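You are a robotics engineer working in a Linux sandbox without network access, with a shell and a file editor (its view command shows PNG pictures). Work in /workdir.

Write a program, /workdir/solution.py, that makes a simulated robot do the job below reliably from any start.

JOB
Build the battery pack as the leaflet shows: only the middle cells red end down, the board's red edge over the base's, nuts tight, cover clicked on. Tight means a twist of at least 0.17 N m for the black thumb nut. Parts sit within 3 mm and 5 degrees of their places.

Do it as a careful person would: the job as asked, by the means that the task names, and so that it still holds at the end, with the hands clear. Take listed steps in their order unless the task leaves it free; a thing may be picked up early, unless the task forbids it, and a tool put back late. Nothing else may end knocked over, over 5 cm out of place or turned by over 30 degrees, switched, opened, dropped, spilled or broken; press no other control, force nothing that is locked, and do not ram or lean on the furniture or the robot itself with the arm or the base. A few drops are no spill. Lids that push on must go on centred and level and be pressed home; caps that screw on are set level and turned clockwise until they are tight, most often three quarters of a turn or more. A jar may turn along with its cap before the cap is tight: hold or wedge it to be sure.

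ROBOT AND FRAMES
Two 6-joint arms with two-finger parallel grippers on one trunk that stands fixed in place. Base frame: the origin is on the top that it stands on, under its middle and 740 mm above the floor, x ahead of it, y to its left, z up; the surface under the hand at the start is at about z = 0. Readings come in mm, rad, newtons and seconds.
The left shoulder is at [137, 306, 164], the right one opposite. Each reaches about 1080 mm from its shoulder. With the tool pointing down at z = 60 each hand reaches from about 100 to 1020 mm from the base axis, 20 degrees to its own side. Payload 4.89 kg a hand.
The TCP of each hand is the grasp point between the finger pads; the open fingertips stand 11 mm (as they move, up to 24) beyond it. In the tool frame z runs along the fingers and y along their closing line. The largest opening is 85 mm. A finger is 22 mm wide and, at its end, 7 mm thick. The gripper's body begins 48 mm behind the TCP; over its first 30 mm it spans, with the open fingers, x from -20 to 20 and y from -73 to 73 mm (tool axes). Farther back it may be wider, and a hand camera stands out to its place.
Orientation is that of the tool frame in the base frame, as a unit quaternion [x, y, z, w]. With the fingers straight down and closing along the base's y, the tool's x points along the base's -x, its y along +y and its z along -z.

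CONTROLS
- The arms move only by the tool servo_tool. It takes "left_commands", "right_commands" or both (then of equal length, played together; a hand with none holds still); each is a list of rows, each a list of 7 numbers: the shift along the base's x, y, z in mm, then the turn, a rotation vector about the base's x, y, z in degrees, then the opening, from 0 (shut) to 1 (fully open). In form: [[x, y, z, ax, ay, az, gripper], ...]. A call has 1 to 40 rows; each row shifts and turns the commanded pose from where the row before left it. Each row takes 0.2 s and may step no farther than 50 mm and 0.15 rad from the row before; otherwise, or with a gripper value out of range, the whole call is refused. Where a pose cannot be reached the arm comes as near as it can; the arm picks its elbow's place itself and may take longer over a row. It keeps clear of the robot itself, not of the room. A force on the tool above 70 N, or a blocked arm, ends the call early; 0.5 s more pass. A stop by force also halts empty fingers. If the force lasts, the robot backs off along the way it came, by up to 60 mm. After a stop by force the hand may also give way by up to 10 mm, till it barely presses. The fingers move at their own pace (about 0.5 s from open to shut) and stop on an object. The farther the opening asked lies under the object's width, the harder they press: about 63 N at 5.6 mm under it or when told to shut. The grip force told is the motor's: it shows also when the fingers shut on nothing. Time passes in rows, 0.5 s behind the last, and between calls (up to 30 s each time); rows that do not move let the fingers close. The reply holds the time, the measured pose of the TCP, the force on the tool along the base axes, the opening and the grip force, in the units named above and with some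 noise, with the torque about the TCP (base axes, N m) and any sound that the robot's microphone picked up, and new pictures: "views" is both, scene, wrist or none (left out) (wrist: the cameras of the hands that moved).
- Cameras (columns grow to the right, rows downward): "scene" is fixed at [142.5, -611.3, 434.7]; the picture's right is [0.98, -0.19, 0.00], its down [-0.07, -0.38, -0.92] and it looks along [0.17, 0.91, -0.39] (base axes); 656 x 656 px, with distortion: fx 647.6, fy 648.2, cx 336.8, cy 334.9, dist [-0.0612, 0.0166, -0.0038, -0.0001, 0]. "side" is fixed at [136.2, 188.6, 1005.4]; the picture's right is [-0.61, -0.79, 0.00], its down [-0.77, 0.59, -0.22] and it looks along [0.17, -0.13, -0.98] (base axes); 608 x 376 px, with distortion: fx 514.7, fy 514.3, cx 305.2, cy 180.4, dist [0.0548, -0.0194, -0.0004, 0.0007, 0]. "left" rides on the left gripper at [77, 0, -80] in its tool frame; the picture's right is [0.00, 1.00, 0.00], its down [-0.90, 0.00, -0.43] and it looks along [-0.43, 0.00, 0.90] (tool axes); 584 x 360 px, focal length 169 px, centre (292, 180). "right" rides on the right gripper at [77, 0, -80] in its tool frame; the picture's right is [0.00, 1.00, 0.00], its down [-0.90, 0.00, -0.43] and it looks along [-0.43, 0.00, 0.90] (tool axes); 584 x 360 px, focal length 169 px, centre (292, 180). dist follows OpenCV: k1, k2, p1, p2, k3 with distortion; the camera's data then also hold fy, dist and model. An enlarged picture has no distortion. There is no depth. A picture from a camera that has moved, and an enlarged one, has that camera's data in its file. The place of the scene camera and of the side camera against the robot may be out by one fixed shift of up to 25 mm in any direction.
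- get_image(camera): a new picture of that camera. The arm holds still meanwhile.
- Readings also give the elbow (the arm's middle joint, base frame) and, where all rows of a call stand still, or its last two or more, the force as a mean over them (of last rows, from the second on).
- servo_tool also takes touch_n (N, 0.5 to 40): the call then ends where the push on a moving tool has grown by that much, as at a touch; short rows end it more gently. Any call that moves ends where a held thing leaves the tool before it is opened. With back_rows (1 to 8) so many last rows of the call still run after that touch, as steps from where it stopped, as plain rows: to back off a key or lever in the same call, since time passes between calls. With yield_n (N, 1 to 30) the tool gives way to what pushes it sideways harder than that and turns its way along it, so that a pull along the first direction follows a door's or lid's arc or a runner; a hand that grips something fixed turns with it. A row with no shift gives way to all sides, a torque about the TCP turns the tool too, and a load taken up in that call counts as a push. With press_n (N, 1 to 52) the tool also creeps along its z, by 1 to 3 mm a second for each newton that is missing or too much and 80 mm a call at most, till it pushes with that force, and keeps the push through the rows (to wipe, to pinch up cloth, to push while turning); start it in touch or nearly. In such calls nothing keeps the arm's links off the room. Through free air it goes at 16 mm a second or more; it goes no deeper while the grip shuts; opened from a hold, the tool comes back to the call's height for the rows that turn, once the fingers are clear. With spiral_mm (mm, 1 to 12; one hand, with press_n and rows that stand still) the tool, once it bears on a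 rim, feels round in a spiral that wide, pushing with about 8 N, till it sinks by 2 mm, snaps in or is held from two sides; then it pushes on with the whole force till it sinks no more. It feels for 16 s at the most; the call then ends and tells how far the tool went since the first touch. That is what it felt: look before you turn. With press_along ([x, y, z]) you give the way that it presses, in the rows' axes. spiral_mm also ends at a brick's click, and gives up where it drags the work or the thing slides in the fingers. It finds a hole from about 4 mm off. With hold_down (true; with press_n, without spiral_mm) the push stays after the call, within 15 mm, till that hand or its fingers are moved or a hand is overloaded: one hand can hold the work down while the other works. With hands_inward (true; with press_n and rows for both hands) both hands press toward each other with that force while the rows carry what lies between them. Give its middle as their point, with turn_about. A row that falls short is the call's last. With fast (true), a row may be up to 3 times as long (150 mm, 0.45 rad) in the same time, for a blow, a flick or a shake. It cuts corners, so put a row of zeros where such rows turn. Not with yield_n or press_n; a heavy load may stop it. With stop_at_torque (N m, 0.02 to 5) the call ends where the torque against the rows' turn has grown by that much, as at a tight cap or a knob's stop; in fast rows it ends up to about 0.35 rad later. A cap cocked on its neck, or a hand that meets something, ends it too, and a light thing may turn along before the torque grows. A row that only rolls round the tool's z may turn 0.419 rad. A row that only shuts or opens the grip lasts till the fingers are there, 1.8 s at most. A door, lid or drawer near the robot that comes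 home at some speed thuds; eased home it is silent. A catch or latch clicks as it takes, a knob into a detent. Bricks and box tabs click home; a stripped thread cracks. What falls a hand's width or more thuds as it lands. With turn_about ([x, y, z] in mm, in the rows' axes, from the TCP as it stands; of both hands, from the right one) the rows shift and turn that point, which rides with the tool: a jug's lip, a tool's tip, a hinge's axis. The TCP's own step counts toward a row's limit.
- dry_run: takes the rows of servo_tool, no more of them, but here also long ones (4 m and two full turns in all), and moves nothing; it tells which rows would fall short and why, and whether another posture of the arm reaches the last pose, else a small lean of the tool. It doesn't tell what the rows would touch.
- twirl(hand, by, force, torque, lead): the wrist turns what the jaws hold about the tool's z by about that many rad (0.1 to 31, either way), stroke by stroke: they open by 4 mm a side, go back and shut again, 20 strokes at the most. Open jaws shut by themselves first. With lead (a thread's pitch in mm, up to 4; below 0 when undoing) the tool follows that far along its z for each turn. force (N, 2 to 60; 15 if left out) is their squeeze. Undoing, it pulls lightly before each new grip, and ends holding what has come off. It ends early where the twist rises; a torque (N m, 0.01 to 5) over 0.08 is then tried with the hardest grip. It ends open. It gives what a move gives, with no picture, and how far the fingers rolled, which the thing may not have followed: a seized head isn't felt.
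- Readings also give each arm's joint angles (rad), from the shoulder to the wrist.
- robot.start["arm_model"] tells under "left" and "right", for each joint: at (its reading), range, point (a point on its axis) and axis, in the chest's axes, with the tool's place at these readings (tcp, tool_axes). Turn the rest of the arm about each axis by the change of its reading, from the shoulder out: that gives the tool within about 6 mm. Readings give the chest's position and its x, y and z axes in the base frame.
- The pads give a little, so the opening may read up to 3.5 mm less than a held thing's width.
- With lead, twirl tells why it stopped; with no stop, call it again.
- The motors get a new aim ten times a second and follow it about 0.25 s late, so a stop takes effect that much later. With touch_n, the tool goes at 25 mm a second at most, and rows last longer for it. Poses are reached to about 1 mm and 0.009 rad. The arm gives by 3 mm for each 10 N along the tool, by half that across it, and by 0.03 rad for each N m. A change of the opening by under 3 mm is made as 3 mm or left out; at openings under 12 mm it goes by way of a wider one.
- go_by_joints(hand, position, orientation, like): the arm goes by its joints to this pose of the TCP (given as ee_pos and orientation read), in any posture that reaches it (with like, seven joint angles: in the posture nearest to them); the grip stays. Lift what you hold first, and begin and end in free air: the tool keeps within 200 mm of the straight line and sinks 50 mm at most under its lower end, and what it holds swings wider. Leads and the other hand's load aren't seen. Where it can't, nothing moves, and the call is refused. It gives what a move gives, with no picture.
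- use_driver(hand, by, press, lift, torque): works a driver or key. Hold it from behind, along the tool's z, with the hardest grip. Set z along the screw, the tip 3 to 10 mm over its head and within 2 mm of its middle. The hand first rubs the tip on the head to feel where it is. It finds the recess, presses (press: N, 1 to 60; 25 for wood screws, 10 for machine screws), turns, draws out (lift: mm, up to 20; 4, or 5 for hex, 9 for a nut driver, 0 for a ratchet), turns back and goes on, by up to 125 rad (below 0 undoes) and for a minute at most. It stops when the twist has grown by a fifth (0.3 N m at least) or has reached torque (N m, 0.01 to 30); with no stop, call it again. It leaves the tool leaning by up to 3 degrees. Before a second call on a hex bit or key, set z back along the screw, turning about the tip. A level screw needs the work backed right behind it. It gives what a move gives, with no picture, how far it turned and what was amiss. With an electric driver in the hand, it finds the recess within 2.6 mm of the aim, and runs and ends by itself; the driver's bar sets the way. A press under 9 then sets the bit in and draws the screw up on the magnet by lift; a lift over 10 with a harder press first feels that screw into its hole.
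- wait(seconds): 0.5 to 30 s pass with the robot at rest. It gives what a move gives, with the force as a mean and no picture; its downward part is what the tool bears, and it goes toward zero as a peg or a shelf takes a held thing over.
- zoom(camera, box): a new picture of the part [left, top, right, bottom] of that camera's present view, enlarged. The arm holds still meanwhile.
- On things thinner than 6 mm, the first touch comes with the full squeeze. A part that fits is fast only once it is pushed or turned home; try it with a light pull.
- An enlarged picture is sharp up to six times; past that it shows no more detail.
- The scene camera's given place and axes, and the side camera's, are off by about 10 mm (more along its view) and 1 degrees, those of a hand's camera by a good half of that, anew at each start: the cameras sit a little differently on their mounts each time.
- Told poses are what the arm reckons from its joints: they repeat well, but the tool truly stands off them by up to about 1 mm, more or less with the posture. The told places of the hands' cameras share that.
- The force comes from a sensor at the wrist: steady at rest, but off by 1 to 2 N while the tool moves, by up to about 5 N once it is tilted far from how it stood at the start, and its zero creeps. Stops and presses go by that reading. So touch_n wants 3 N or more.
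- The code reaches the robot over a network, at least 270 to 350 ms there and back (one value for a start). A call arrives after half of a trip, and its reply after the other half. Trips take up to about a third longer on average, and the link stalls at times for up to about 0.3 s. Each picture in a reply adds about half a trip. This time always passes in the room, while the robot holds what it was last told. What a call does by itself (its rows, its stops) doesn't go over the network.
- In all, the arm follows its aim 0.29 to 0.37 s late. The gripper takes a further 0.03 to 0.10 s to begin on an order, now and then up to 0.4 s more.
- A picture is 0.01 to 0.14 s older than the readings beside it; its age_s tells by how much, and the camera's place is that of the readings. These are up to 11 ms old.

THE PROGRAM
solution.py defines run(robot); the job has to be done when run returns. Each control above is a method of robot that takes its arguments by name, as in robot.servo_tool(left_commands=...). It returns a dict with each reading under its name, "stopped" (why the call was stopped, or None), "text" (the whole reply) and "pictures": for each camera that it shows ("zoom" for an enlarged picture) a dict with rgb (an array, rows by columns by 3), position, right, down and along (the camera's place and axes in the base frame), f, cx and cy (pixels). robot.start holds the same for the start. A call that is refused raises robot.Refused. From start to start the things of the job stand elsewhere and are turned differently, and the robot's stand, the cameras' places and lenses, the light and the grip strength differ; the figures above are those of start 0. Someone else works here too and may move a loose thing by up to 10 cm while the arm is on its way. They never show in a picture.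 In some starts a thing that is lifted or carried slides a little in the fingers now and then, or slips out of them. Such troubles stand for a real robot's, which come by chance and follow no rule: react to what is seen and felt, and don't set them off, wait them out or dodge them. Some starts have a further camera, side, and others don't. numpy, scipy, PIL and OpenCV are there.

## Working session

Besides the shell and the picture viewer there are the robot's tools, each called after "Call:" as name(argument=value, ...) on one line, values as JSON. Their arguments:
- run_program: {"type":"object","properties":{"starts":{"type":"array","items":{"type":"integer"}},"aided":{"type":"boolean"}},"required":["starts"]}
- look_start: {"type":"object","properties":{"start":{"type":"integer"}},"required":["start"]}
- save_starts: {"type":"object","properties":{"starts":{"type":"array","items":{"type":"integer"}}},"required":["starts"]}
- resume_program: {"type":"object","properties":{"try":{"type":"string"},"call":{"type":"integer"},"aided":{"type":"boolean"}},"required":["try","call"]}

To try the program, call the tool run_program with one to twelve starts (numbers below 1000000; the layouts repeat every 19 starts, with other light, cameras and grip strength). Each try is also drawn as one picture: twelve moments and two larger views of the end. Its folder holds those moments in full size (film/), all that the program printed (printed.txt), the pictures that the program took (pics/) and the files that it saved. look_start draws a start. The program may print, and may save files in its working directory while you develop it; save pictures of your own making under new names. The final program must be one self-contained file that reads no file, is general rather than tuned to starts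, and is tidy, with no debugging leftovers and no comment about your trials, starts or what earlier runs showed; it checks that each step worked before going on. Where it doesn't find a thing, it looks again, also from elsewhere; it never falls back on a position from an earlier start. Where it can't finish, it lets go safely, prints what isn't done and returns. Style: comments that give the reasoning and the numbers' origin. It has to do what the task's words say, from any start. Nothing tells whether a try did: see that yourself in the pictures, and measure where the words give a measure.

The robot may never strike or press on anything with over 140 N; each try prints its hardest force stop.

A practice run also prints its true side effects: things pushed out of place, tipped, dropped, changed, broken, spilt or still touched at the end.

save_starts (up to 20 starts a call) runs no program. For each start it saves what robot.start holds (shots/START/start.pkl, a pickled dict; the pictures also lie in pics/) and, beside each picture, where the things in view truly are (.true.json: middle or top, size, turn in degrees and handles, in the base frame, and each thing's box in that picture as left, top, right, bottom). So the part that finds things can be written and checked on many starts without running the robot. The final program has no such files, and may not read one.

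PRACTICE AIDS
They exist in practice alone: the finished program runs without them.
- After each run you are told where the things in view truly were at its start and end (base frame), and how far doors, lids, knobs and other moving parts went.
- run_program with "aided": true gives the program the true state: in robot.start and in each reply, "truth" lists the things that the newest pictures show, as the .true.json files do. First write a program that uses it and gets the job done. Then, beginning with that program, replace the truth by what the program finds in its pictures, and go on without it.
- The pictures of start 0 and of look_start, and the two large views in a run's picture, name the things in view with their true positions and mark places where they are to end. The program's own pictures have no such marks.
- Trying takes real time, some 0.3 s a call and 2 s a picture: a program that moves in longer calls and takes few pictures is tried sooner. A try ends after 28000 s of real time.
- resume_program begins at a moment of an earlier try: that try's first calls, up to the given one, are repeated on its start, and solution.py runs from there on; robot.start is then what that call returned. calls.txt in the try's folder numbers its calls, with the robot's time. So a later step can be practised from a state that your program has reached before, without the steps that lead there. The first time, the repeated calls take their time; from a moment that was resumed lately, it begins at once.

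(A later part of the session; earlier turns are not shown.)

```bash
cd /workdir && cat src/h_plan.py src/i_work.py
```

```text
# ---------------------------------------------------------------------------------------
# Grasps
# ---------------------------------------------------------------------------------------

class Grasp:
    """A way to hold a part.

    tips: the point between the fingertips, in the part's frame. The fingers point along
    -up, leaning by so many degrees about the line along which they close. A part is seated
    only from a firm grasp; the others serve to stand it up or to get it out of a corner."""

    def __init__(self, tips, closing, width, lean, up, firm, flip):
        along = apply(turn(closing * radians(lean)), -up)
        closing = -closing if flip else closing
        self.T = frame(np.cross(closing, along), closing, along, tips) @ shift(z=-fingertip(width))
        self.width, self.lean, self.firm = width, abs(lean), firm


def grasps(tips, closing, width, leans=(0,), up=Z, firm=True):
    return [Grasp(tips, closing, width, lean, up, firm, flip) for lean in leans for flip in (False, True)]


def plug_grasps(low, width, firm, others):
    """Grasps for a flat plug that lies on either side. With the fingers leaning, a quarter
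    turn brings its pins down. low: the x of the pads' corner next to the bench. The other
    two give the z of the fingertips' middle for each lean."""
    return [grasp for lean, z in {**firm, **others}.items() for side in (-1, 1)
            for grasp in grasps((side * (low + 11 * abs(cos(radians(lean)))), 0, z), Y, width, [side * lean], firm=lean in firm)]


GRASPS = {
    BASE: grasps((0, 0, 7.5), Y, 62.4),
    HOLDER: [grasp for x in (0, -20, 20) for grasp in grasps((x, 0, 4), Y, 58)]
    + grasps((0, 0, 7), Y, 58, [25], firm=False),
    # Only 15 mm of a cell: the inner finger has to fit between the two rows of cells.
    CELL: [grasp for z, up in ((50, Z), (15, -Z)) for grasp in grasps((0, 0, z), Y, 18, up=up)
           + grasps((0, 0, z - 4 * up[2]), Y, 18, (45, 30, 60), up, firm=False)],
    SPACER: grasps((0, 0, 17), Y, 15) + grasps((1.5, 0, 15), Y, 15, (45, 25), firm=False),
    # The board is thin, so it is held by its two sockets.
    BOARD: grasps((0, 0, 3.8), Y, 22) + grasps((0, 0, 6.5), Y, 22, (-20, 20), firm=False),
    NUT: grasps((0, 0, 8.5), Y, 25) + grasps((-2, 0, 8.5), Y, 25, (20, 35), firm=False),
    MODULE: plug_grasps(-4.5, 26, {45: 3.2, 35: 4.7, 55: 2}, {90: 7, 72: 5, 108: 9, 130: 11, 135: 5.5}) + grasps((0, 0, 4), Y, 26),
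    FUSE: plug_grasps(-2, 19, {35: 3.2, 45: 1.7, 55: 0.5}, {90: 6, 72: 2, 108: 11, 130: 12}) + grasps((0, 0, 4), Y, 19),
    # A cover that lies on its side is taken by the ends of its handle.
    COVER: grasps((0, 0, 113.5), Y, 14) + grasps((0, 0, 117), Y, 14, (-25, 25), firm=False) + [
        grasp for lean in (45, 60, 75, 90) for side in (-1, 1)
        for grasp in grasps((0, side * (90 - lean) / 15, 117 + lean / 10), X, 68, [side * lean], firm=False)],
}


def twins(kind):
    """The moves of a part that leave it as it was. A spacer has two like ends."""
    count = kind.symmetry or 12
    spins = [turn(Z * 2 * pi * i / count) for i in range(count)]
    if kind is SPACER:
        spins += [shift(z=2 * kind.middle[2]) @ turn(Y * pi) @ T for T in spins]
    return spins


@lru_cache(64)
def hand_skin(opening, step):
    """Points on the gripper, closest together on the pads."""
    fingers = finger_solids(opening)
    pads = fingers[0:2] + fingers[5:7]
    return np.vstack([solid.skin(step if solid in pads else 1.5 * step) for solid in fingers]
                     + [solid.skin(3 * step) for solid in HAND_BODY])


# ---------------------------------------------------------------------------------------
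# The bench, and ways across it
# ---------------------------------------------------------------------------------------

# The trunk's foot, its plate and its pole, and the two arms' feet.
ROBOT_BODY = [rod(50, (0, 80)), block((-75, 77), (-29, 29), (79, 107)), block((-150, 25), (-25, 25), (105, 700)),
              rod(80, (0, 100), 60, 420), rod(80, (0, 100), 60, -420)]
HUB = np.array([330, 200, 0])      # over the middle of the bench, on an arm's own side
AMPLE = 15.0                       # more room than this is no better


class Bench:
    """All that is known of what stands on the bench."""

    def __init__(self):
        self.parts, self.columns = [], KDTree([[0, 0, 0]])
        self.blocked = []      # spots that seemed free but were not

    def set_relief(self, points):
        for solid in ROBOT_BODY:
            points = points[solid.distance(points) > 8]
        # What reaches the top of the relief is a leaflet, which leans on to 270 mm.
        points = np.r_[points, points[points[:, 2] > 165] + [20, 0, 45], points[points[:, 2] > 165] + [40, 0, 90]]
        # Only edges are seen, so all that lies under one counts as solid.
        columns = [points[points[:, 2] > z] * [1, 1, 0] + z * Z for z in np.arange(4, 290, 5)]
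        self.columns = KDTree(np.unique(np.round(np.vstack([points, *columns]) / 2), axis=0) * 2)

    def with_parts(self, parts):
        """The bench as it would be with other parts on it."""
        bench = copy(self)
        bench.parts = parts
        return bench

    def distances(self, points, but, reach):
        """For each point, how far it is from anything but the bench top and the given parts."""
        distances = np.minimum(self.columns.query(points, distance_upper_bound=reach)[0], reach)
        solids = [solid for part in self.parts if part not in but for solid in part.solids]
        low, high = points.min(axis=0), points.max(axis=0)
        for solid in solids + ROBOT_BODY:
            size = abs(solid.T[:3, :3]) @ solid.half + reach
            middle = solid.T[:3, 3]
            if (middle - size < high).all() and (middle + size > low).all():
                near = (abs(points - middle) < size).all(axis=1)
                distances[near] = np.minimum(distances[near], solid.distance(points[near]))
        return distances

    def room(self, points, but=()):
        return self.distances(points, but, AMPLE).min()

    def arm_room(self, arm, q, but=()):
        """The room round the arm's shoulder, forearm and wrist, taken as balls."""
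        joints = arm.forward(q)[1]
        centres = np.array([joints[1], (joints[2] + joints[3]) / 2, *joints[3:5]])
        return (np.minimum(self.distances(centres, but, 90), centres[:, 2]) - [75, 50, 62, 62]).min()

    def route(self, arm, start, q, goal, load=None, but=(), opening=None):
        """The lowest free way up, across and down, as poses and joint angles, or None.

        load: points on what the hand holds, in the tool frame. Low ways come first, as
        what slips out of the fingers then doesn't fall far."""
        body = hand_skin(round(opening or arm.opening), 7)
        body = body if load is None else np.r_[body, load]
        depth = max(T[2, 3] - apply(T, body)[:, 2].min() for T in (start, goal))
        for height, by_hub in itertools.product((0, 105, 150, 200, 290), (False, True)):
            z = max(height + depth, start[2, 3], goal[2, 3])
            corners = [placed(T, [*T[:2, 3], z]) for T in (start, goal)]
            if by_hub:
                corners.insert(1, placed(swing(start[:3, 2], -Z) @ start, HUB * [1, arm.sign, 1] + z * Z))
            way, last, angles = [], start, q
            for corner in [*corners, goal]:
                line = arm.line(last, angles, corner)
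                if line is None:
                    break
                way, (last, angles) = way + line, line[-1]
            else:
                if self.passable(arm, [(start, q), *way], body, z, but):
                    return way
        return None

    def passable(self, arm, way, body, z, but):
        """Whether a way has room: ample on its level stretch, less where it starts and ends."""
        for (A, _), (B, q) in zip(way, way[1:]):
            level = min(A[2, 3], B[2, 3]) > z - 1
            if not np.allclose(A, B, atol=0.01):
                poses = np.array([between(A, B, share, roll_between(A, B)) for share in (0.25, 0.5, 0.75, 1)])
                points = np.vstack([apply(T, body) for T in poses])
                if min(self.room(points, but), points[:, 2].min()) < (10 if level else 2):
                    return False
                if self.arm_room(arm, q, but) < 3:
                    return False
        return True

    def stance(self, part, pose, grasp, margins):
        """How the hand can stand to take or leave a part at a pose, or None.

        margins: by how much the fingers may open, widest first."""
        tool = pose @ grasp.T
        if tool[2, 2] > 0.1 or apply(tool, hand_skin(grasp.width, 7))[:, 2].min() < 0.3:
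            return None
        play, opening = 0.5, None
        for margin in margins:
            wide = min(grasp.width + margin, FULL_OPENING)
            room = self.room(apply(tool, hand_skin(wide, 2.5)), [part])
            if min(room, margin / 2) > play:
                play, opening = min(room, margin / 2), wide
            if room > margin / 2 or room < -margin / 2 - 2:
                break
        if opening is None:
            return None
        # The way out leads straight up, or from under the trunk's plate first to the side.
        hand, ahead = apply(tool, hand_skin(opening, 7)), unit(tool[:3, 2] * [1, 1, 0])
        body = np.r_[hand, apply(pose, part.kind.skin[::3])]
        for rise, aside in ((0, 0 * Z), (6, -45 * ahead), (20, 45 * ahead)):
            shifts = [rise * Z, rise * Z + aside / 2, *(aside + (rise + more) * Z for more in (0, 30, 60))]
            if all(solid.distance(body + move).min() > 2 for solid in ROBOT_BODY for move in shifts):
                if not rise or all(self.room(hand + move) > 1 for move in shifts):
                    return Stance(pose, grasp, opening, play + room / 10, rise * Z + aside)
        return None

    def stances(self, part, pose, grasp, margins):
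        return list(filter(None, (self.stance(part, pose @ twin, grasp, margins) for twin in twins(part.kind))))

    def free_spots(self, part, count=6):
        """Places in the middle of the bench with the most room round them."""
        spots = lattice(np.arange(150, 440, 10), np.arange(-270, 280, 10), [6])
        room, best = self.distances(spots, [part], 150), []
        room = np.minimum(room, self.distances(spots + 90 * Z, [part], 150))
        for spot in self.blocked:
            room = np.minimum(room, norm((spots - spot)[:, :2], axis=1) - 30)
        for _ in range(count):
            best.append(spots[room.argmax()] * [1, 1, 0])
            room[norm(spots - best[-1], axis=1) < 70] = -1
        return best


class Stance:
    """The hand at a part: the part's pose, the grasp, the fingers' opening, the play that
    this leaves, and the shift by which the hand first leaves."""

    def __init__(self, pose, grasp, opening, play, aside):
        self.pose, self.grasp, self.opening, self.play, self.aside = pose, grasp, opening, play, aside

    @property
    def tool(self):
        return self.pose @ self.grasp.T

    def above(self, height):
        return shift(*self.aside + height * Z) @ self.tool


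# ---------------------------------------------------------------------------------------
# Moving about, looking and picking up
# ---------------------------------------------------------------------------------------

# Where each hand stops to look over the bench, at a height that clears the leaflets.
SURVEY = {"left": [(450, 460), (450, 330), (450, 190), (320, 210), (320, 380)],
          "right": [(450, 50), (450, -100), (450, -250), (450, -380), (310, -290), (310, -130), (310, 40),
                    (170, 240), (170, 90), (170, -50), (170, -200)]}
ELSEWHERE = (-35, 55), 75      # a second survey is shifted so, and turned by so many degrees
SURVEY_HEIGHT, SEARCH_HEIGHT = 270, 220
SURVEY_BOX = [110, 0, 475, 225]      # the part of the picture that the open fingers leave free
HOVER = 55
PICK_MARGINS, RELEASE_MARGINS = (20, 12, 7), (10, 6, 3.5)


class Worker:
    """Works with one arm at a time; the other waits upright over its foot."""

    def __init__(self, robot):
        self.robot, self.bench = robot, Bench()
        self.arms = [Arm(robot, "right"), Arm(robot, "left")]
        self.arm, self.parked = self.arms[1], []
        self.held, self.grasp, self.in_hand, self.held_width = None, None, None, 0
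        self.picture = None      # the last close look
        self.landed_early = False
        self.lost = []           # parts that are no longer where they were seen

    # -- Moving

    def hub(self, arm, yaw=0.0):
        return pointing_down(HUB * [1, arm.sign, 1] + 420 * Z, yaw)

    def glide(self, arm, *corners):
        """Goes straight from corner to corner, where nothing stands; tells whether it could."""
        poses, q = [arm.pose], arm.q
        for corner in corners:
            line = arm.line(poses[-1], q, corner)
            if line is None:
                return False
            poses, q = poses + [T for T, _ in line], line[-1][1]
        if not arm.clear_of_robot(poses[1:]):
            return False
        arm.follow(poses[1:])
        return True

    def park(self, arm):
        up = raised(arm.pose, max(0, 330 - arm.pose[2, 3]))
        upright = swing(arm.pose[:3, 2], -Z) @ arm.pose
        for yaw in (yaw_of(upright) + pi, 0):
            hub = self.hub(arm, yaw)
            rest = arm.forward(np.r_[np.radians([50, 0, 25, 25, 90]), np.clip(arm.q[5], -2.5, 2.5)])[0]
            if self.glide(arm, up, hub, rest):
                self.parked.append(arm)
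                return
        raise Trouble(f"the {arm.side} arm can't make way")

    def use(self, arm):
        for other in self.arms:
            if other is not arm and other not in self.parked:
                self.park(other)
        if arm in self.parked:
            if not self.glide(arm, self.hub(arm)):
                raise Trouble(f"the {arm.side} arm can't get to work")
            self.parked.remove(arm)
        self.arm = arm

    def by_readiness(self):
        return sorted(self.arms, key=lambda arm: arm is not self.arm)

    def load(self):
        return None if self.held is None else apply(self.in_hand, self.held.kind.skin[::3])

    def travel(self, goal):
        """Takes the hand to a pose by a free way; tells whether there was one."""
        arm = self.arm
        way = self.bench.route(arm, arm.pose, arm.q, goal, self.load(), [self.held], self.held and arm.width)
        if way is None or not arm.clear_of_robot([T for T, _ in way]):
            return False
        arm.follow([T for T, _ in way])
        self.check_hold()
        return True

    # -- Looking

    def survey(self, aside=(0, 0), spin=0):
        """Pictures of the whole bench, from two sides."""
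        pictures = []
        for arm in self.arms[::-1]:
            self.use(arm)
            self.glide(arm, raised(arm.pose, max(0, SURVEY_HEIGHT - arm.pose[2, 3])))
            arm.grip(FULL_OPENING)
            stops = np.array(SURVEY[arm.side]) + aside
            for yaw, some in ((spin, stops), (spin - 150 * arm.sign, stops[::-1])):
                for x, y in some:
                    if self.glide(arm, pointing_down([x, y, SURVEY_HEIGHT], radians(yaw))):
                        pictures.append(zoom(arm, SURVEY_BOX))
            own = [picture for picture in pictures if picture.arm is arm]
            arm.cast = colour_cast(own) if len(own) > 4 else arm.cast
        return pictures

    def look_round(self, point):
        """Pictures of the bench round a point, from five places."""
        pictures = []
        self.arm.opening = FULL_OPENING
        for offset in ((30, 0), (-40, -90), (100, -90), (100, 90), (-40, 90)):
            x, y = point[:2] + offset
            for yaw in (0, pi / 2, -pi / 2):
                if self.travel(pointing_down([np.clip(x, 170, 470), y, SEARCH_HEIGHT], yaw)):
                    pictures.append(zoom(self.arm, SURVEY_BOX))
                    break
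        return pictures

    def lose(self, part, why):
        """Notes that a part has to be searched for, and gives the trouble to raise. It is
        still given room where it was, as it may merely have been hard to see."""
        self.lost.append(part)
        return Trouble(f"the {part.kind.name} {why}")

    def search(self):
        """Finds the lost parts again: round their last places, else on the whole bench."""
        while self.lost:
            part = self.lost[-1]
            known = [other for other in self.bench.parts if other not in self.lost]
            # With only a part of the bench in view, a poor match may be some other thing.
            found = (find(self.look_round(part.middle), part.kind, 1, known, 0.1 * (part.kind in NEEDED))
                     or find(self.survey(), part.kind, 1, known)
                     or find(self.survey(*ELSEWHERE), part.kind, 1, known, -0.2))
            if not found:
                raise GiveUp(f"the {part.kind.name} is nowhere to be seen")
            note("found", part.kind.name, 0, 0, part.pose, found[0].pose)
            self.lost.pop().pose = found[0].pose

    def around(self, part):
        """The solids that may hide some of a part."""
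        near = [other for other in self.bench.parts if other is not part and norm(other.middle - part.middle) < 200]
        return [solid for other in near for solid in other.solids] + hiding(part.kind, part.pose) + ROBOT_BODY

    def sight(self, part):
        """Takes a close look at a part that lies on the bench, and corrects its pose.
        Tells whether it is still about where it was."""
        kind, others = part.kind, self.around(part)
        picture = self.picture = zoom_on(self.arm, part.skin, 12)
        picture.fingers += self.held.solids if self.held else []
        share, paint, T = recognise(picture, kind, part.pose, others)
        note("sight", kind.name, share, paint, part.pose, T, picture, kind)
        if share < (0.5 if kind in NEEDED else 0.42) or paint < 0.15:      # the pack's parts have play
            return False
        part.pose = kind.spun_like(T, part.pose)
        return True

    def sight_in_hand(self):
        """Finds how the held part sits between the pads, which let it slide only in their plane."""
        part, tool = self.held, self.arm.pose
        part.pose = tool @ self.in_hand
        picture, others = zoom_on(self.arm, part.skin, 20), self.around(part)
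        T, share = close_fit(picture, part.kind, part.pose, [0.8, 0.4, 0.8], [0.3, 1.5, 0.3], 2, others, tool)
        first = share
        if share < 0.85:      # it may have slid down, or turned between the pads
            pads, paint = tool @ shift(z=fingertip(self.arm.width) - 6), paint_seen(picture, part.kind.shape, T, others)
            for drop, twist in itertools.product((0, 3, 6, 10), (0, -6, 6)):
                guess = raised(pads @ turn(Y * radians(twist)) @ inv(pads) @ part.pose, -drop)
                slid, slid_share = close_fit(picture, part.kind, guess, [2, 0.4, 2], [0.3, 4, 0.3], 2.5, others, tool)
                if slid_share > max(share, first + 0.1) and paint_seen(picture, part.kind.shape, slid, others) > paint - 0.05:
                    T, share = slid, slid_share
        note("in hand", part.kind.name + f"{first:.2f}", share, paint_seen(picture, part.kind.shape, T), part.pose, T, picture, part.kind, tool)
        if share > 0.5:
            self.in_hand, part.pose = inv(tool) @ T, T

    def check_hold(self):
        part = self.held
        if part is not None:
            part.pose = self.arm.pose @ self.in_hand
            if self.arm.width < self.held_width - 4:
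                self.held = None
                part.pose = part.kind.rested(raised(part.pose, -part.skin[:, 2].min()))
                raise self.lose(part, "has slipped out")

    # -- Picking up

    def approach(self, arm, stance):
        """An arm's poses and joint angles on its way down to a stance, or None. The way
        starts where the arm is if it is at work, else over the middle of the bench."""
        hub = self.hub(arm)
        way = [(arm.pose, arm.q) if arm is self.arm else (hub, arm.inverse(hub, arm.q_model))]
        corners = [raised(way[0][0], max(0, 200 - way[0][0][2, 3])), stance.above(HOVER + 60), stance.tool]
        for by_hub in ([], [placed(stance.tool, hub[:3, 3])]):
            way = way[:1]
            for corner in corners[:1] + by_hub + corners[1:]:
                line = arm.line(*way[-1], corner)
                if line is None:
                    break
                way += line
            else:
                return way[1:]
        return None

    def pick_up(self, part, stance):
        """Takes a part that the hand hovers over, and lifts it. Tells whether it did: a close
        look may show that the part lies otherwise than thought, which calls for a new plan."""
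        arm, width = self.arm, stance.grasp.width
        height = part.skin[:, 2].max() + 4 - apply(stance.tool, hand_skin(stance.opening, 7))[:, 2].min()
        moves = [-height * Z]
        if stance.aside.any():
            height, moves = 10, [-10 * Z, -stance.aside * [1, 1, 0], -stance.aside[2] * Z]
        # One look from where it hovers, and one just before the fingers go round the part.
        part.pose = stance.pose
        for look in range(2):
            if not self.sight(part):
                raise self.lose(part, "is not where it was")
            distance, angle = apart(stance.pose, part.pose)
            if angle > 0.2 or distance > max(3, stance.play):
                return False
            stance.pose = part.pose
            if look == 0 or apart(arm.pose, stance.above(height))[0] > 1.5:
                arm.settle(stance.above(height), 0.6)
        if not all(arm.feel(move, 6, 3) for move in moves):
            arm.refused.append(stance.tool)
            raise self.lose(part, "is not free to be taken")
        arm.grip(width - 9)
        arm.send(arm.still(2))
        if not width - 4.5 < arm.width < width + 2:
            arm.grip(stance.opening)
            raise self.lose(part, "is not between the fingers")
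        # The pads centre and square the part; the rest is as it was seen.
        planned, seen = inv(stance.grasp.T), inv(arm.pose) @ part.pose
        self.in_hand = shift(*apply(seen, stance.grasp.T[:3, 3]) * [1, 0, 1]) @ planned
        self.held, self.grasp, self.held_width = part, stance.grasp, arm.width
        note("gripped", part.kind.name, arm.width, 0, planned, seen)
        arm.follow([shift(*stance.aside + 4 * Z) @ arm.pose], 4)
        arm.follow([stance.above(HOVER)], 15)
        self.check_hold()
        return True

    def set_down(self, put):
        """Carries the held part to a place on the bench and lowers it by feel."""
        arm, part = self.arm, self.held
        if not self.travel(put.above(HOVER)):
            raise Trouble("no way to a free spot")
        self.sight_in_hand()
        home = put.pose @ inv(self.in_hand)
        arm.settle(raised(home, HOVER - 15), 0.8)
        if arm.feel((6 + home[2, 3] - arm.pose[2, 3]) * Z, 5, 3):
            arm.feel(-12 * Z, 3, 0.7)
        self.check_hold()
        early, before = arm.pose[2, 3] > home[2, 3] + 5, self.landed_early
        self.landed_early = early and not before
        if self.landed_early:      # if that happens twice, the part is held otherwise than thought
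            self.bench.blocked.append(part.middle)
            raise Trouble(f"something is in the way under the {part.kind.name}")
        self.let_go(put.opening)
        if early or not self.sight(part):
            raise self.lose(part, "did not stay where it was put")

    def let_go(self, opening):
        """Opens the fingers and draws them up."""
        arm = self.arm
        self.held.pose, self.held = arm.pose @ self.in_hand, None
        arm.grip(opening)
        arm.follow([raised(arm.pose, HOVER)], 10)

    def back_off(self):
        """After a trouble: draws the hand up, from under the trunk's plate first back."""
        arm = self.arm
        for move in (0 * Z, *(45 * sign * unit(arm.pose[:3, 2] * [1, 1, 0]) for sign in (-1, 1))):
            points = apply(shift(*move) @ arm.pose, hand_skin(round(arm.width), 7))
            if min(solid.distance(points + rise * Z).min() for solid in ROBOT_BODY for rise in (20, 60)) > 2:
                arm.feel(move + 3 * Z, 15)
                arm.feel(max(0, min(70, 200 - arm.pose[2, 3])) * Z, 15, 5)
                break
        try:
            self.check_hold()
        except Trouble as trouble:
            print(trouble)
```

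```bash
cd /workdir && cat src/i_zplan.py src/i_zzwrench.py src/d_zhand.py src/e_fit.py
```

```text
# ---------------------------------------------------------------------------------------
# Choosing grasps
# ---------------------------------------------------------------------------------------

class Planner:
    """Finds the next transfer that brings one of some like parts nearer to a goal pose.

    Where no firm grasp fits both the part as it lies and the goal, the part is set down in
    the open on the way, once or twice, and taken anew. With no goal, any open place will do.
    play: the least room that the hand has to have as it takes the part."""

    def __init__(self, worker, bench, parts, goal, play=0):
        self.worker, self.bench, self.parts, self.goal, self.play = worker, bench, parts, goal, play
        self.kind, self.reached = parts[0].kind, {}
        self.grasps = GRASPS[self.kind]
        for name in ("stopovers", "stances", "leads_on", "serves"):
            setattr(self, name, lru_cache(None)(getattr(self, name)))

    def stopovers(self, part):
        """The part as it could be set down in the open."""
        poses = [shift(*spot) @ turn(Z * yaw) @ rest for spot in self.bench.free_spots(part)
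                 for rest in self.kind.rests for yaw in self.kind.yaws(rest, 12)]
        return [Part(self.kind, T) for T in poses if self.bench.room(apply(T, self.kind.skin), [part]) > 8]

    def stances(self, part, place, grasp, picking):
        """The hand's stances at a part that is at some place (None: at the goal), roomiest first."""
        pose = self.goal if place is None else place.pose
        found = self.bench.stances(part, pose, grasp, PICK_MARGINS if picking else RELEASE_MARGINS)
        # For a pick the camera has to look down on the part.
        return sorted((s for s in found if not picking or s.tool[2, 0] > -0.5 and s.play > self.play), key=lambda s: -s.play)

    def stands(self, arm, part, stance):
        """Whether an arm can take a stance. Only of the arm at work can the robot be asked."""
        if (arm, stance) not in self.reached:
            way = self.worker.approach(arm, stance)
            fits = way and self.bench.arm_room(arm, way[-1][1], [part]) > 3 and not arm.was_refused(stance.tool)
            self.reached[arm, stance] = way if fits else None
        way = self.reached[arm, stance]
        if isinstance(way, list) and arm is self.worker.arm:
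            self.reached[arm, stance] = way = arm.clear_of_robot([T for T, _ in way])
            arm.refused += [] if way else [stance.tool]
        return bool(way)

    def serves(self, arm, part, grasp, stops):
        """Whether a part that is held so can get to the goal with so many stopovers."""
        if not stops:
            return grasp.firm and any(self.stands(arm, part, put) for put in self.stances(part, None, grasp, False))
        return any(self.leads_on(part, place, stops - 1) and self.stands(arm, part, put)
                   for place in self.stopovers(part) for put in self.stances(part, place, grasp, False))

    def leads_on(self, part, place, stops):
        """Whether a part can get to the goal from a place, with so many stopovers."""
        if self.goal is None:
            return self.kind.rest_number(place.pose) < self.kind.usual
        return any(self.serves(arm, part, grasp, stops) and self.stands(arm, part, pick)
                   for arm in self.worker.by_readiness() for grasp in self.grasps
                   for pick in self.stances(part, place, grasp, True))

    def transfers(self, stops):
        """All pairs of stances with one grasp: roomy ones, plain grasps and little turning first."""
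        found, now = [], self.worker.arm.pose
        for part, (number, grasp) in itertools.product(self.parts, enumerate(self.grasps)):
            picks = self.stances(part, part, grasp, True)
            places = self.stopovers(part) if stops else [None] * grasp.firm
            for place in places if picks else []:
                for pick, put in itertools.product(picks, self.stances(part, place, grasp, False)):
                    turning = angle_between(now, pick.tool) + angle_between(pick.tool, put.tool)
                    merit = min(pick.play, 6) + min(put.play, 3) - 0.3 * turning - 0.5 * (number // 2)
                    found.append((merit, part, pick, put, place))
        return [transfer[1:] for transfer in sorted(found, key=lambda transfer: -transfer[0])]

    def route(self, arm, part, pick, put, clear):
        """The way to hover over the part, if there is a way on from there with it."""
        arm.opening = pick.opening
        there = self.bench.route(arm, arm.pose, arm.q, pick.above(HOVER))
        if not there or not arm.line(*there[-1], pick.tool) or not arm.clear_of_robot([T for T, _ in there]):
            self.reached[arm, pick] = False
            return None
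        load = apply(inv(pick.grasp.T), self.kind.skin[::3])
        on = self.bench.route(arm, *there[-1], put.above(clear), load, [part], pick.grasp.width)
        if not on or not arm.line(*on[-1], put.tool) or not arm.clear_of_robot([T for T, _ in there + on]):
            self.reached[arm, put] = False
            return None
        return [T for T, _ in there]

    def begin(self, clear=HOVER):
        """Brings a hand over a part. Gives the part, the two stances, and whether the second
        is at the goal, which is come to from so high above. None if there is no way."""
        for stops in [1] if self.goal is None else range(3):
            transfers = self.transfers(stops)
            for arm in self.worker.by_readiness():
                for part, pick, put, place in transfers:
                    def sound():
                        return (self.stands(arm, part, pick) and (not stops or self.leads_on(part, place, stops - 1))
                                and self.stands(arm, part, put))
                    if sound():
                        if arm is not self.worker.arm:
                            self.worker.use(arm)
                            self.serves.cache_clear()
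                            self.leads_on.cache_clear()
                        route = sound() and self.route(arm, part, pick, put, HOVER if stops else clear)
                        if route:
                            note("chosen", part.kind.name, arm.side, stops, pick.grasp.lean, pick.opening, round(pick.play, 1), pick.aside, put.opening, round(put.play, 1))
                            arm.follow(route)
                            return part, pick, put, not stops
        return None


# ---------------------------------------------------------------------------------------
# Turning a nut
# ---------------------------------------------------------------------------------------

# The job asks for 0.17 N m, and the reading is good to 0.02.
TIGHT, TIGHT_ENOUGH = 0.24, 0.2
# The knurled rim grips like an octagon: 23 mm across its flats and 25 across its corners.
FLAT, NUT_OPENING = pi / 4, 32


class Wrench:
    """A hand that stands round a nut, with its fingertips at a level 2 mm over the sockets."""

    def __init__(self, arm, level):
        self.arm, self.level = arm, level
        self.idle = 0      # what the twist reads with open fingers

    def roll_range(self, has_room):
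        """The angles between which the wrist can roll where it stands."""
        arm, hand, ends = self.arm, hand_skin(NUT_OPENING, 7), []
        for limit in arm.limits[5] + [0.1, -0.1]:
            angles = list(itertools.takewhile(lambda angle: has_room(apply(arm.pose @ turn(Z * angle), hand)),
                                              np.linspace(0, limit - arm.roll, 30)))
            while angles and not arm.clear_of_robot([arm.pose @ turn(Z * angle) for angle in angles[::-5][::-1]]):
                angles = angles[:-2]
            ends.append(arm.roll + (angles[-1] if angles else 0))
        if ends[1] - ends[0] < 1.2 * FLAT:
            raise GiveUp("the wrist has no room to turn the nut")
        return ends

    def rise(self):
        return self.arm.pose[2, 3] - self.level[2]

    def stand(self, rise):
        """Centres the open hand, and sets it upright so far over its level."""
        arm = self.arm
        arm.follow([placed(swing(arm.pose[:3, 2], -Z) @ arm.pose, self.level + rise * Z)])

    def take_anew(self, low, depth):
        """Lets go, rolls back to the first flats after the angle low, and grips so far under the
        level. A grip beside the flats would itself turn the nut, or the pack with it."""
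        arm = self.arm
        flats = arm.roll + FLAT / 2 * (arm.width > 24.2)
        back = low + (flats - low) % FLAT - arm.roll
        arm.relax()
        arm.grip(NUT_OPENING)
        self.stand(0.5)
        if not arm.send(arm.rolls(back) + arm.still(1), stop_at_torque=0.12):
            raise Trouble("the fingers met something by the nut")
        self.stand(0)
        if depth and not arm.feel(-(depth + self.rise()) * Z, 5, 1):
            raise Trouble("the fingers met something by the nut")
        self.idle = arm.moment[2]
        arm.grip(16)

    def holds(self):
        return self.arm.width > 21

    def run_down(self, low, high):
        """Turns the nut till it meets its seat, in strokes as long as the wrist allows.

        These sweep over a socket, so toward the end the fingers have only the top 3 mm of
        the rim and may slip off. Six turns bring the nut down."""
        arm, turned = self.arm, 0
        while turned < 10 * 2 * pi:
            self.take_anew(low, 0)
            turned += high - arm.roll
            free = self.holds() and arm.push(8, arm.rolls(high - arm.roll) + arm.still(1), stop_at_torque=0.11)
            note("stroke", free, (turned - high + arm.roll) / 2 / pi, arm.pose[:3, 3] - self.level, arm.width, arm.force, arm.moment)
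            if not free or not self.holds():
                return
        raise Trouble("the nut does not go down")

    def make_tight(self, low, high, seat):
        """Tightens the nut in short strokes with a deep grip, for which the fingers have to stay
        within 27 degrees of the pack's cross line. A push keeps the pack from turning along."""
        arm = self.arm
        across = arm.roll + atan2(-seat[:3, 1] @ arm.pose[:3, 0], seat[:3, 1] @ arm.pose[:3, 1]) + pi * np.arange(-3, 4)
        spans = np.clip(across[:, None] + np.radians([-27, 27]), low, high)
        low, high = max(spans, key=lambda span: np.ptp(span) - 0.01 * abs(span[0] - arm.roll))
        if high - low < 1.15 * FLAT:
            raise GiveUp("the wrist has no room to tighten the nut")
        bits = 0
        for _ in range(16):
            self.take_anew(low, 4.5)
            if not self.holds():
                raise Trouble("the nut is not between the fingers")
            # On its seat the twist grows by 0.2 N m a radian; it is read at rest after each bit.
            while arm.roll < high - 0.06 and self.rise() > -6.5:
                arm.push(18, arm.rolls(min(0.2, high - arm.roll), 0.1) + arm.still(3))
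                twist = arm.moment[2] - self.idle
                bits += twist > TIGHT_ENOUGH
                note("bit", twist, arm.roll - low, arm.pose[:3, 3] - self.level, arm.width, arm.force)
                if twist > TIGHT or bits > 3:
                    return
        raise Trouble("the nut does not get tight")


# ---------------------------------------------------------------------------------------
# The gripper, in the tool frame
# ---------------------------------------------------------------------------------------

def fingertip(opening):
    """How far the fingertips stand beyond the TCP. They swing on links of 57 mm, which
    gives the stated 11 mm when open and about 24 mm when nearly shut."""
    return (57.15 ** 2 - (opening / 2 - 5) ** 2) ** 0.5 - 32.5


def link(a, b, half_width, half_thickness):
    """A box between two (y, z) points of the tool frame."""
    a, b = np.r_[0, a], np.r_[0, b]
    along = unit(b - a)
    return Solid(frame(X, np.cross(along, X), along, (a + b) / 2),
                 [half_width, half_thickness, norm(b - a) / 2 + half_thickness])


def finger_solids(opening):
    """The pads, their backing and the links, in the tool frame."""
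    tip, inner, solids = fingertip(opening), opening / 2, []
    for s in (-1, 1):
        solids += [block((-11, 11), (s * inner, s * (inner + 7)), (tip - 38, tip)),
                   block((-8, 8), (s * (inner + 7), s * (inner + 13.5)), (tip - 38, tip - 6.5)),
                   link((s * (inner + 8), tip - 45), (s * (inner + 26), tip - 51), 14, 7),
                   link((s * (inner + 26), tip - 51), (s * (56 + opening / 8), tip - 88 - opening / 7), 14, 8),
                   link((s * (inner + 8), tip - 45), (s * 13, -78), 19, 6.5)]
    return solids


def open_pads():
    """The edges of the fully open pads that the hand's own camera sees, in the tool frame:
    22 mm wide, 37.4 long and 6.7 thick, of which 1.6 are rubber, with corners rounded by 5."""
    shape, facing = Shape(1), unit(X - Z)
    for s in (-1, 1):
        for x, y in ((10.9, 44.07), (10.9, 49.2), (-10.9, 42.5)):
            shape.line((x, s * y, -25.4), (x, s * y, 6), facing)
        shape.line((-6, s * 42.5, 11), (6, s * 42.5, 11), facing)
        shape.line((-10, s * 42.5, -26.4), (10, s * 42.5, -26.4), facing)
        shape.line((10.9, s * 44, -26.4), (10.9, s * 48.5, -26.4), facing)
    return shape


PALM = block((-20, 20), (-40, 40), (-105, -48))
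HAND_BODY = [PALM, rod(39, (-200, -98)), block((-57, -28), (-19, 19), (-117, -70)),
             block((66, 103), (-14, 14), (-112, -74)), block((35, 75), (-6, 6), (-124, -92))]


# ---------------------------------------------------------------------------------------
# Fitting a shape to the edges in pictures
# ---------------------------------------------------------------------------------------

def in_sight(picture, points, solids):
    """Which points (base frame) lie in the picture and behind none of the solids."""
    pixels = picture.project(points)
    seen = ((pixels > 2) & (pixels < np.array(picture.rgb.shape[1::-1]) - 3)).all(axis=1)
    eye = picture.camera[:3, 3]
    for solid in [*solids, *picture.fingers]:
        if seen.any():
            seen[seen] = ~solid.hides(points[seen], eye)
    return seen


def sample(image, pixels, border=cv2.BORDER_CONSTANT):
    pixels = np.asarray(pixels, np.float32)
    return cv2.remap(image, pixels[..., 0], pixels[..., 1], cv2.INTER_LINEAR, borderMode=border)


def edges_in_sight(picture, shape, T, others=()):
    """The shape's edge samples that the picture shows: in its own frame, and their directions."""
    eye = picture.camera[:3, 3]
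    local, tangents = shape.outline(apply(inv(T), eye))
    points = apply(T, local)
    along = picture.project(apply(T, local + 0.1 * tangents)) - picture.project(points)
    seen = in_sight(picture, points, [*(s.moved(T) for s in shape.solids), *others])
    seen &= norm(along, axis=1) > 0.025 * picture.f / norm(points - eye, axis=1)      # not seen end on
    return local[seen], unit(along[seen])


def edge_support(picture, shape, T, offsets, others=(), lines=None):
    """How well the picture's edges follow the shape's, for each of many shifts of T."""
    local, along = edges_in_sight(picture, shape, T, others)
    if len(local) < 8:
        return np.zeros(len(offsets))
    few = slice(None, None, ceil(len(local) / (80 if lines is None else 200)))
    ux, uy = along[few].T
    found = sample(picture.lines if lines is None else lines, picture.project(apply(T, local[few]) + offsets[:, None]))
    return (found * np.c_[uy ** 2 - ux ** 2, -2 * ux * uy]).sum(axis=2).mean(axis=1)


def scanned(picture, kind, T, others=()):
    """The pose on the bench round T that the picture's edges support best. A fit by itself
    finds edges only within a millimetre or two."""
    middle, step = apply(T, kind.middle), 0.2 + kind.radius / 50
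    offsets = step * lattice(range(-13, 14), range(-13, 14), [0])
    lines = cv2.GaussianBlur(picture.lines, (0, 0), 0.4 * step * picture.f / norm(middle - picture.camera[:3, 3]))
    angles = np.linspace(-0.5, 0.5, 29) if kind.symmetry or abs(T[2, 2]) < 0.5 else [0]
    spun = [shift(*middle) @ turn(Z * angle) @ shift(*-middle) @ T for angle in angles]
    support = np.array([edge_support(picture, kind.shape, S, offsets, others, lines) for S in spun])
    angle, offset = np.unravel_index(support.argmax(), support.shape)
    return shift(*offsets[offset]) @ spun[angle]


def lattice(*axes):
    return np.array(np.meshgrid(*axes, indexing="ij"), float).reshape(len(axes), -1).T


class EdgeMatch:
    """For each edge sample in sight, the nearest good edge that the picture has there."""

    def __init__(self, picture, shape, T, reach_mm, others=()):
        self.picture = picture
        self.local, along = edges_in_sight(picture, shape, T, others)
        pixels = picture.project(apply(T, self.local))
        self.px_per_mm = picture.f / norm(T[:3, 3] - picture.camera[:3, 3])
        self.across = along[:, ::-1] * [1, -1]
        self.found, self.offsets = np.zeros(len(pixels), bool), np.zeros(len(pixels))
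        if len(pixels):
            self.search(pixels, along, max(2.5, reach_mm * self.px_per_mm))
        self.targets = (pixels * self.across).sum(axis=1) + self.offsets

    def search(self, pixels, along, reach):
        steps = np.arange(-ceil(reach) - 2, ceil(reach) + 2.1, 0.5)
        lines = pixels[:, None] + steps[:, None] * self.across[:, None]
        profile = sum(sample(self.picture.smooth, lines + side * along[:, None], cv2.BORDER_REPLICATE)
                      for side in (-1.5, 0, 1.5)) / 3
        slope = norm(profile[:, 2:] - profile[:, :-2], axis=2)
        before, here, after, steps = slope[:, :-2], slope[:, 1:-1], slope[:, 2:], steps[2:-2]
        peaks = (here >= before) & (here > after) & (here > self.picture.faintest_edge)
        merit = peaks * np.sqrt(here) * np.exp(-(steps / reach) ** 2)
        best = (np.arange(len(pixels)), merit.argmax(axis=1))
        bend = np.minimum(before[best] - 2 * here[best] + after[best], -1e-6)
        self.found = peaks[best]
        self.offsets = np.where(self.found, steps[best[1]] + 0.25 * (before[best] - after[best]) / bend, 0)

    def misses(self, T):
        """Misses in pixels at the pose T, the points, and each miss's gradient by its point."""
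        points, camera = apply(T, self.local), self.picture.camera
        miss = (self.picture.project(points) * self.across).sum(axis=1) - self.targets
        seen = apply(inv(camera), points)
        depth = seen[:, 2:]
        gradient = np.c_[self.across, -(self.across * seen[:, :2] / depth).sum(axis=1)] * self.picture.f / depth
        return miss, points, gradient @ camera[:3, :3].T

    def weights(self, miss, reach_mm):
        scale = max(0.5, 0.3 * reach_mm * self.px_per_mm)
        return self.found / (1 + (miss / scale) ** 2) / scale


def by_twist(points, gradient, origin):
    return np.c_[gradient, np.cross(points - origin, gradient)]


def nudged(T, twist):
    """T shifted and turned about its own origin, along the base's axes."""
    return placed(turn(twist[3:]) @ T, T[:3, 3] + twist[:3])


class Prior:
    """What is known of a pose beforehand: how far it may shift and turn along given axes."""

    def __init__(self, T, shifts, degrees, axes=np.eye(4)):
        self.T = T
        self.matrix = np.kron(np.eye(2), axes[:3, :3].T) / np.r_[shifts, np.radians(degrees)][:, None]

    def miss(self, T):
        return self.matrix @ np.r_[T[:3, 3] - self.T[:3, 3], rotvec_of(T @ inv(self.T))]


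def fit(pictures, shape, prior, reaches=(3, 1.5, 0.8, 0.5), others=(), T=None):
    """The pose at which the shape's edges lie on the pictures', and the share that do."""
    T = prior.T if T is None else T
    for reach in reaches:
        matches = [EdgeMatch(picture, shape, T, reach, others) for picture in pictures]
        for _ in range(3):
            rows, misses, hits = [prior.matrix], [prior.miss(T)], []
            for match in matches:
                miss, points, gradient = match.misses(T)
                weights = match.weights(miss, reach)
                rows.append(by_twist(points, gradient, T[:3, 3]) * weights[:, None])
                misses.append(miss * weights)
                hits.extend(match.found & (abs(miss) < max(0.9, 0.25 * match.px_per_mm)))
            if shape.is_round:      # its spin about its axis can't be seen, and must not drift
                rows.append([[0, 0, 0, *(1e4 * T[:3, 2])]])
                misses.append([0])
            rows = np.vstack(rows)
            T = nudged(T, -np.linalg.solve(rows.T @ rows, rows.T @ np.concatenate(misses)))
    return T, np.sum(hits) / max(len(hits), 12)


def shaken_fit(pictures, shape, prior, reaches, shake, count, others=(), T=None):
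    """Where edges run close together a fit can settle on a wrong one, so this one starts
    anew from shaken poses till nearly all edges are met."""
    T, share = fit(pictures, shape, prior, reaches, others, T)
    for twist in np.random.default_rng(0).normal(size=(count, 6)) * shake:
        if share > 0.96:
            break
        other, other_share = fit(pictures, shape, prior, reaches, others, nudged(T, twist))
        if other_share > share:
            T, share = other, other_share
    return T, share


def close_fit(picture, kind, T, shifts, degrees, reach, others=(), axes=np.eye(4)):
    """Fits one close picture, given how far off the pose may be along some axes.

    One picture tells distance only by size, and a rim seen 0.1 mm too wide puts a cell 2 mm
    too near. So the fitted place is weighed against the known one along the line of sight."""
    spread_of = np.r_[np.minimum(shifts, reach), np.radians(np.minimum(degrees, 2))]
    shake = abs(np.kron(np.eye(2), axes[:3, :3])) @ spread_of
    prior = Prior(T, shifts, degrees, axes)
    fitted, share = shaken_fit([picture], kind.shape, prior, (reach, 0.6 * reach, min(0.7, 0.6 * reach), 0.4), shake, 5, others)
    moved = apply(fitted, kind.middle) - apply(T, kind.middle)
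    ray = apply(fitted, kind.middle) - picture.camera[:3, 3]
    doubt = np.outer(ray, ray) * (0.15 / kind.blot_width * 2) ** 2 + 0.05 ** 2 * np.eye(3)
    known = axes[:3, :3] @ np.diag(np.square(shifts)) @ axes[:3, :3].T
    return shift(*-doubt @ np.linalg.solve(known + doubt, moved)) @ fitted, share


def paint_seen(picture, shape, T, others=()):
    """How well the spots that are in sight have their colours (0 to 1)."""
    points, normals = apply(T, shape.spots[:, 0]), shape.spots[:, 1] @ T[:3, :3].T
    seen = (unit(picture.camera[:3, 3] - points) * normals).sum(axis=1) > 0.3
    seen &= in_sight(picture, points + 0.3 * normals, [*(solid.moved(T) for solid in shape.solids), *others])
    # From near, a part may itself set the level against which black and white are judged.
    loosely = {"black": "not light", "white": "not dark"}
    scores = [sample(picture.likeness(loosely.get(colour, colour)), picture.project(points[seen & (shape.colours == colour)])[None])
              for colour in set(shape.colours[seen])]
    return np.hstack(scores).mean() if scores else 0.0


def zoom_on(arm, points, margin=6):
    """An enlarged picture in which the points (base frame) fill the frame."""
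    camera = arm.pose @ arm.told_mount @ arm.camera_error
    local = apply(inv(camera), points)
    pixels = arm.focal * local[:, :2] / np.maximum(local[:, 2:], 1) + PICTURE_SIZE / 2
    low, high = (np.clip(p, 0, PICTURE_SIZE) for p in (pixels.min(axis=0) - margin, pixels.max(axis=0) + margin))
    # Past six times the picture shows no more detail.
    size = np.ceil(PICTURE_SIZE * np.clip(((high - low) / PICTURE_SIZE).max(), 1 / 6, 1))
    corner = np.clip(np.round((low + high - size) / 2), 0, PICTURE_SIZE - size)
    return zoom(arm, [*corner, *(corner + size)])


def zoom(arm, box):
    reply = arm.robot.zoom(camera=arm.side, box=[int(v) for v in box])
    return Picture(arm, reply["pictures"]["zoom"])


def calibrate(arm):
    """Finds how the camera truly sits on the hand, from where it sees the open pads.

    Its told place is off by some 6 mm and 0.6 degrees along each axis, far more than the
    parts' play. Returns the share of the pads' edges that were met."""
    pads, steps = open_pads(), np.arange(-24, 24.1, 1.5)
    arm.camera_error = np.eye(4)
    wide = zoom(arm, [0, 0, *PICTURE_SIZE])
    wide.fingers = []
    offsets = lattice(steps, steps, steps)
    support = np.concatenate([edge_support(wide, pads, wide.tool, some) for some in np.array_split(offsets, 4)])
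    T = shift(*offsets[support.argmax()]) @ wide.tool
    prior = Prior(wide.tool, [6] * 3, [0.6] * 3)
    T, _ = fit([wide], pads, Prior(wide.tool, [6] * 3, [0.05] * 3), (1.5, 1), T=T)
    points = pads.edges[:, 0]
    close = [zoom_on(arm, apply(T, points[s * points[:, 1] > 0])) for s in (-1, 1)]
    for picture in close:
        picture.fingers, picture.told = [], wide.told      # the camera rides with the pads
    T, share = shaken_fit(close, pads, prior, (0.8, 0.5, 0.3, 0.3), [0.6] * 3 + [0.015] * 3, 60, T=T)
    arm.camera_error = inv(wide.told) @ wide.tool @ inv(T) @ wide.told
    return share
```

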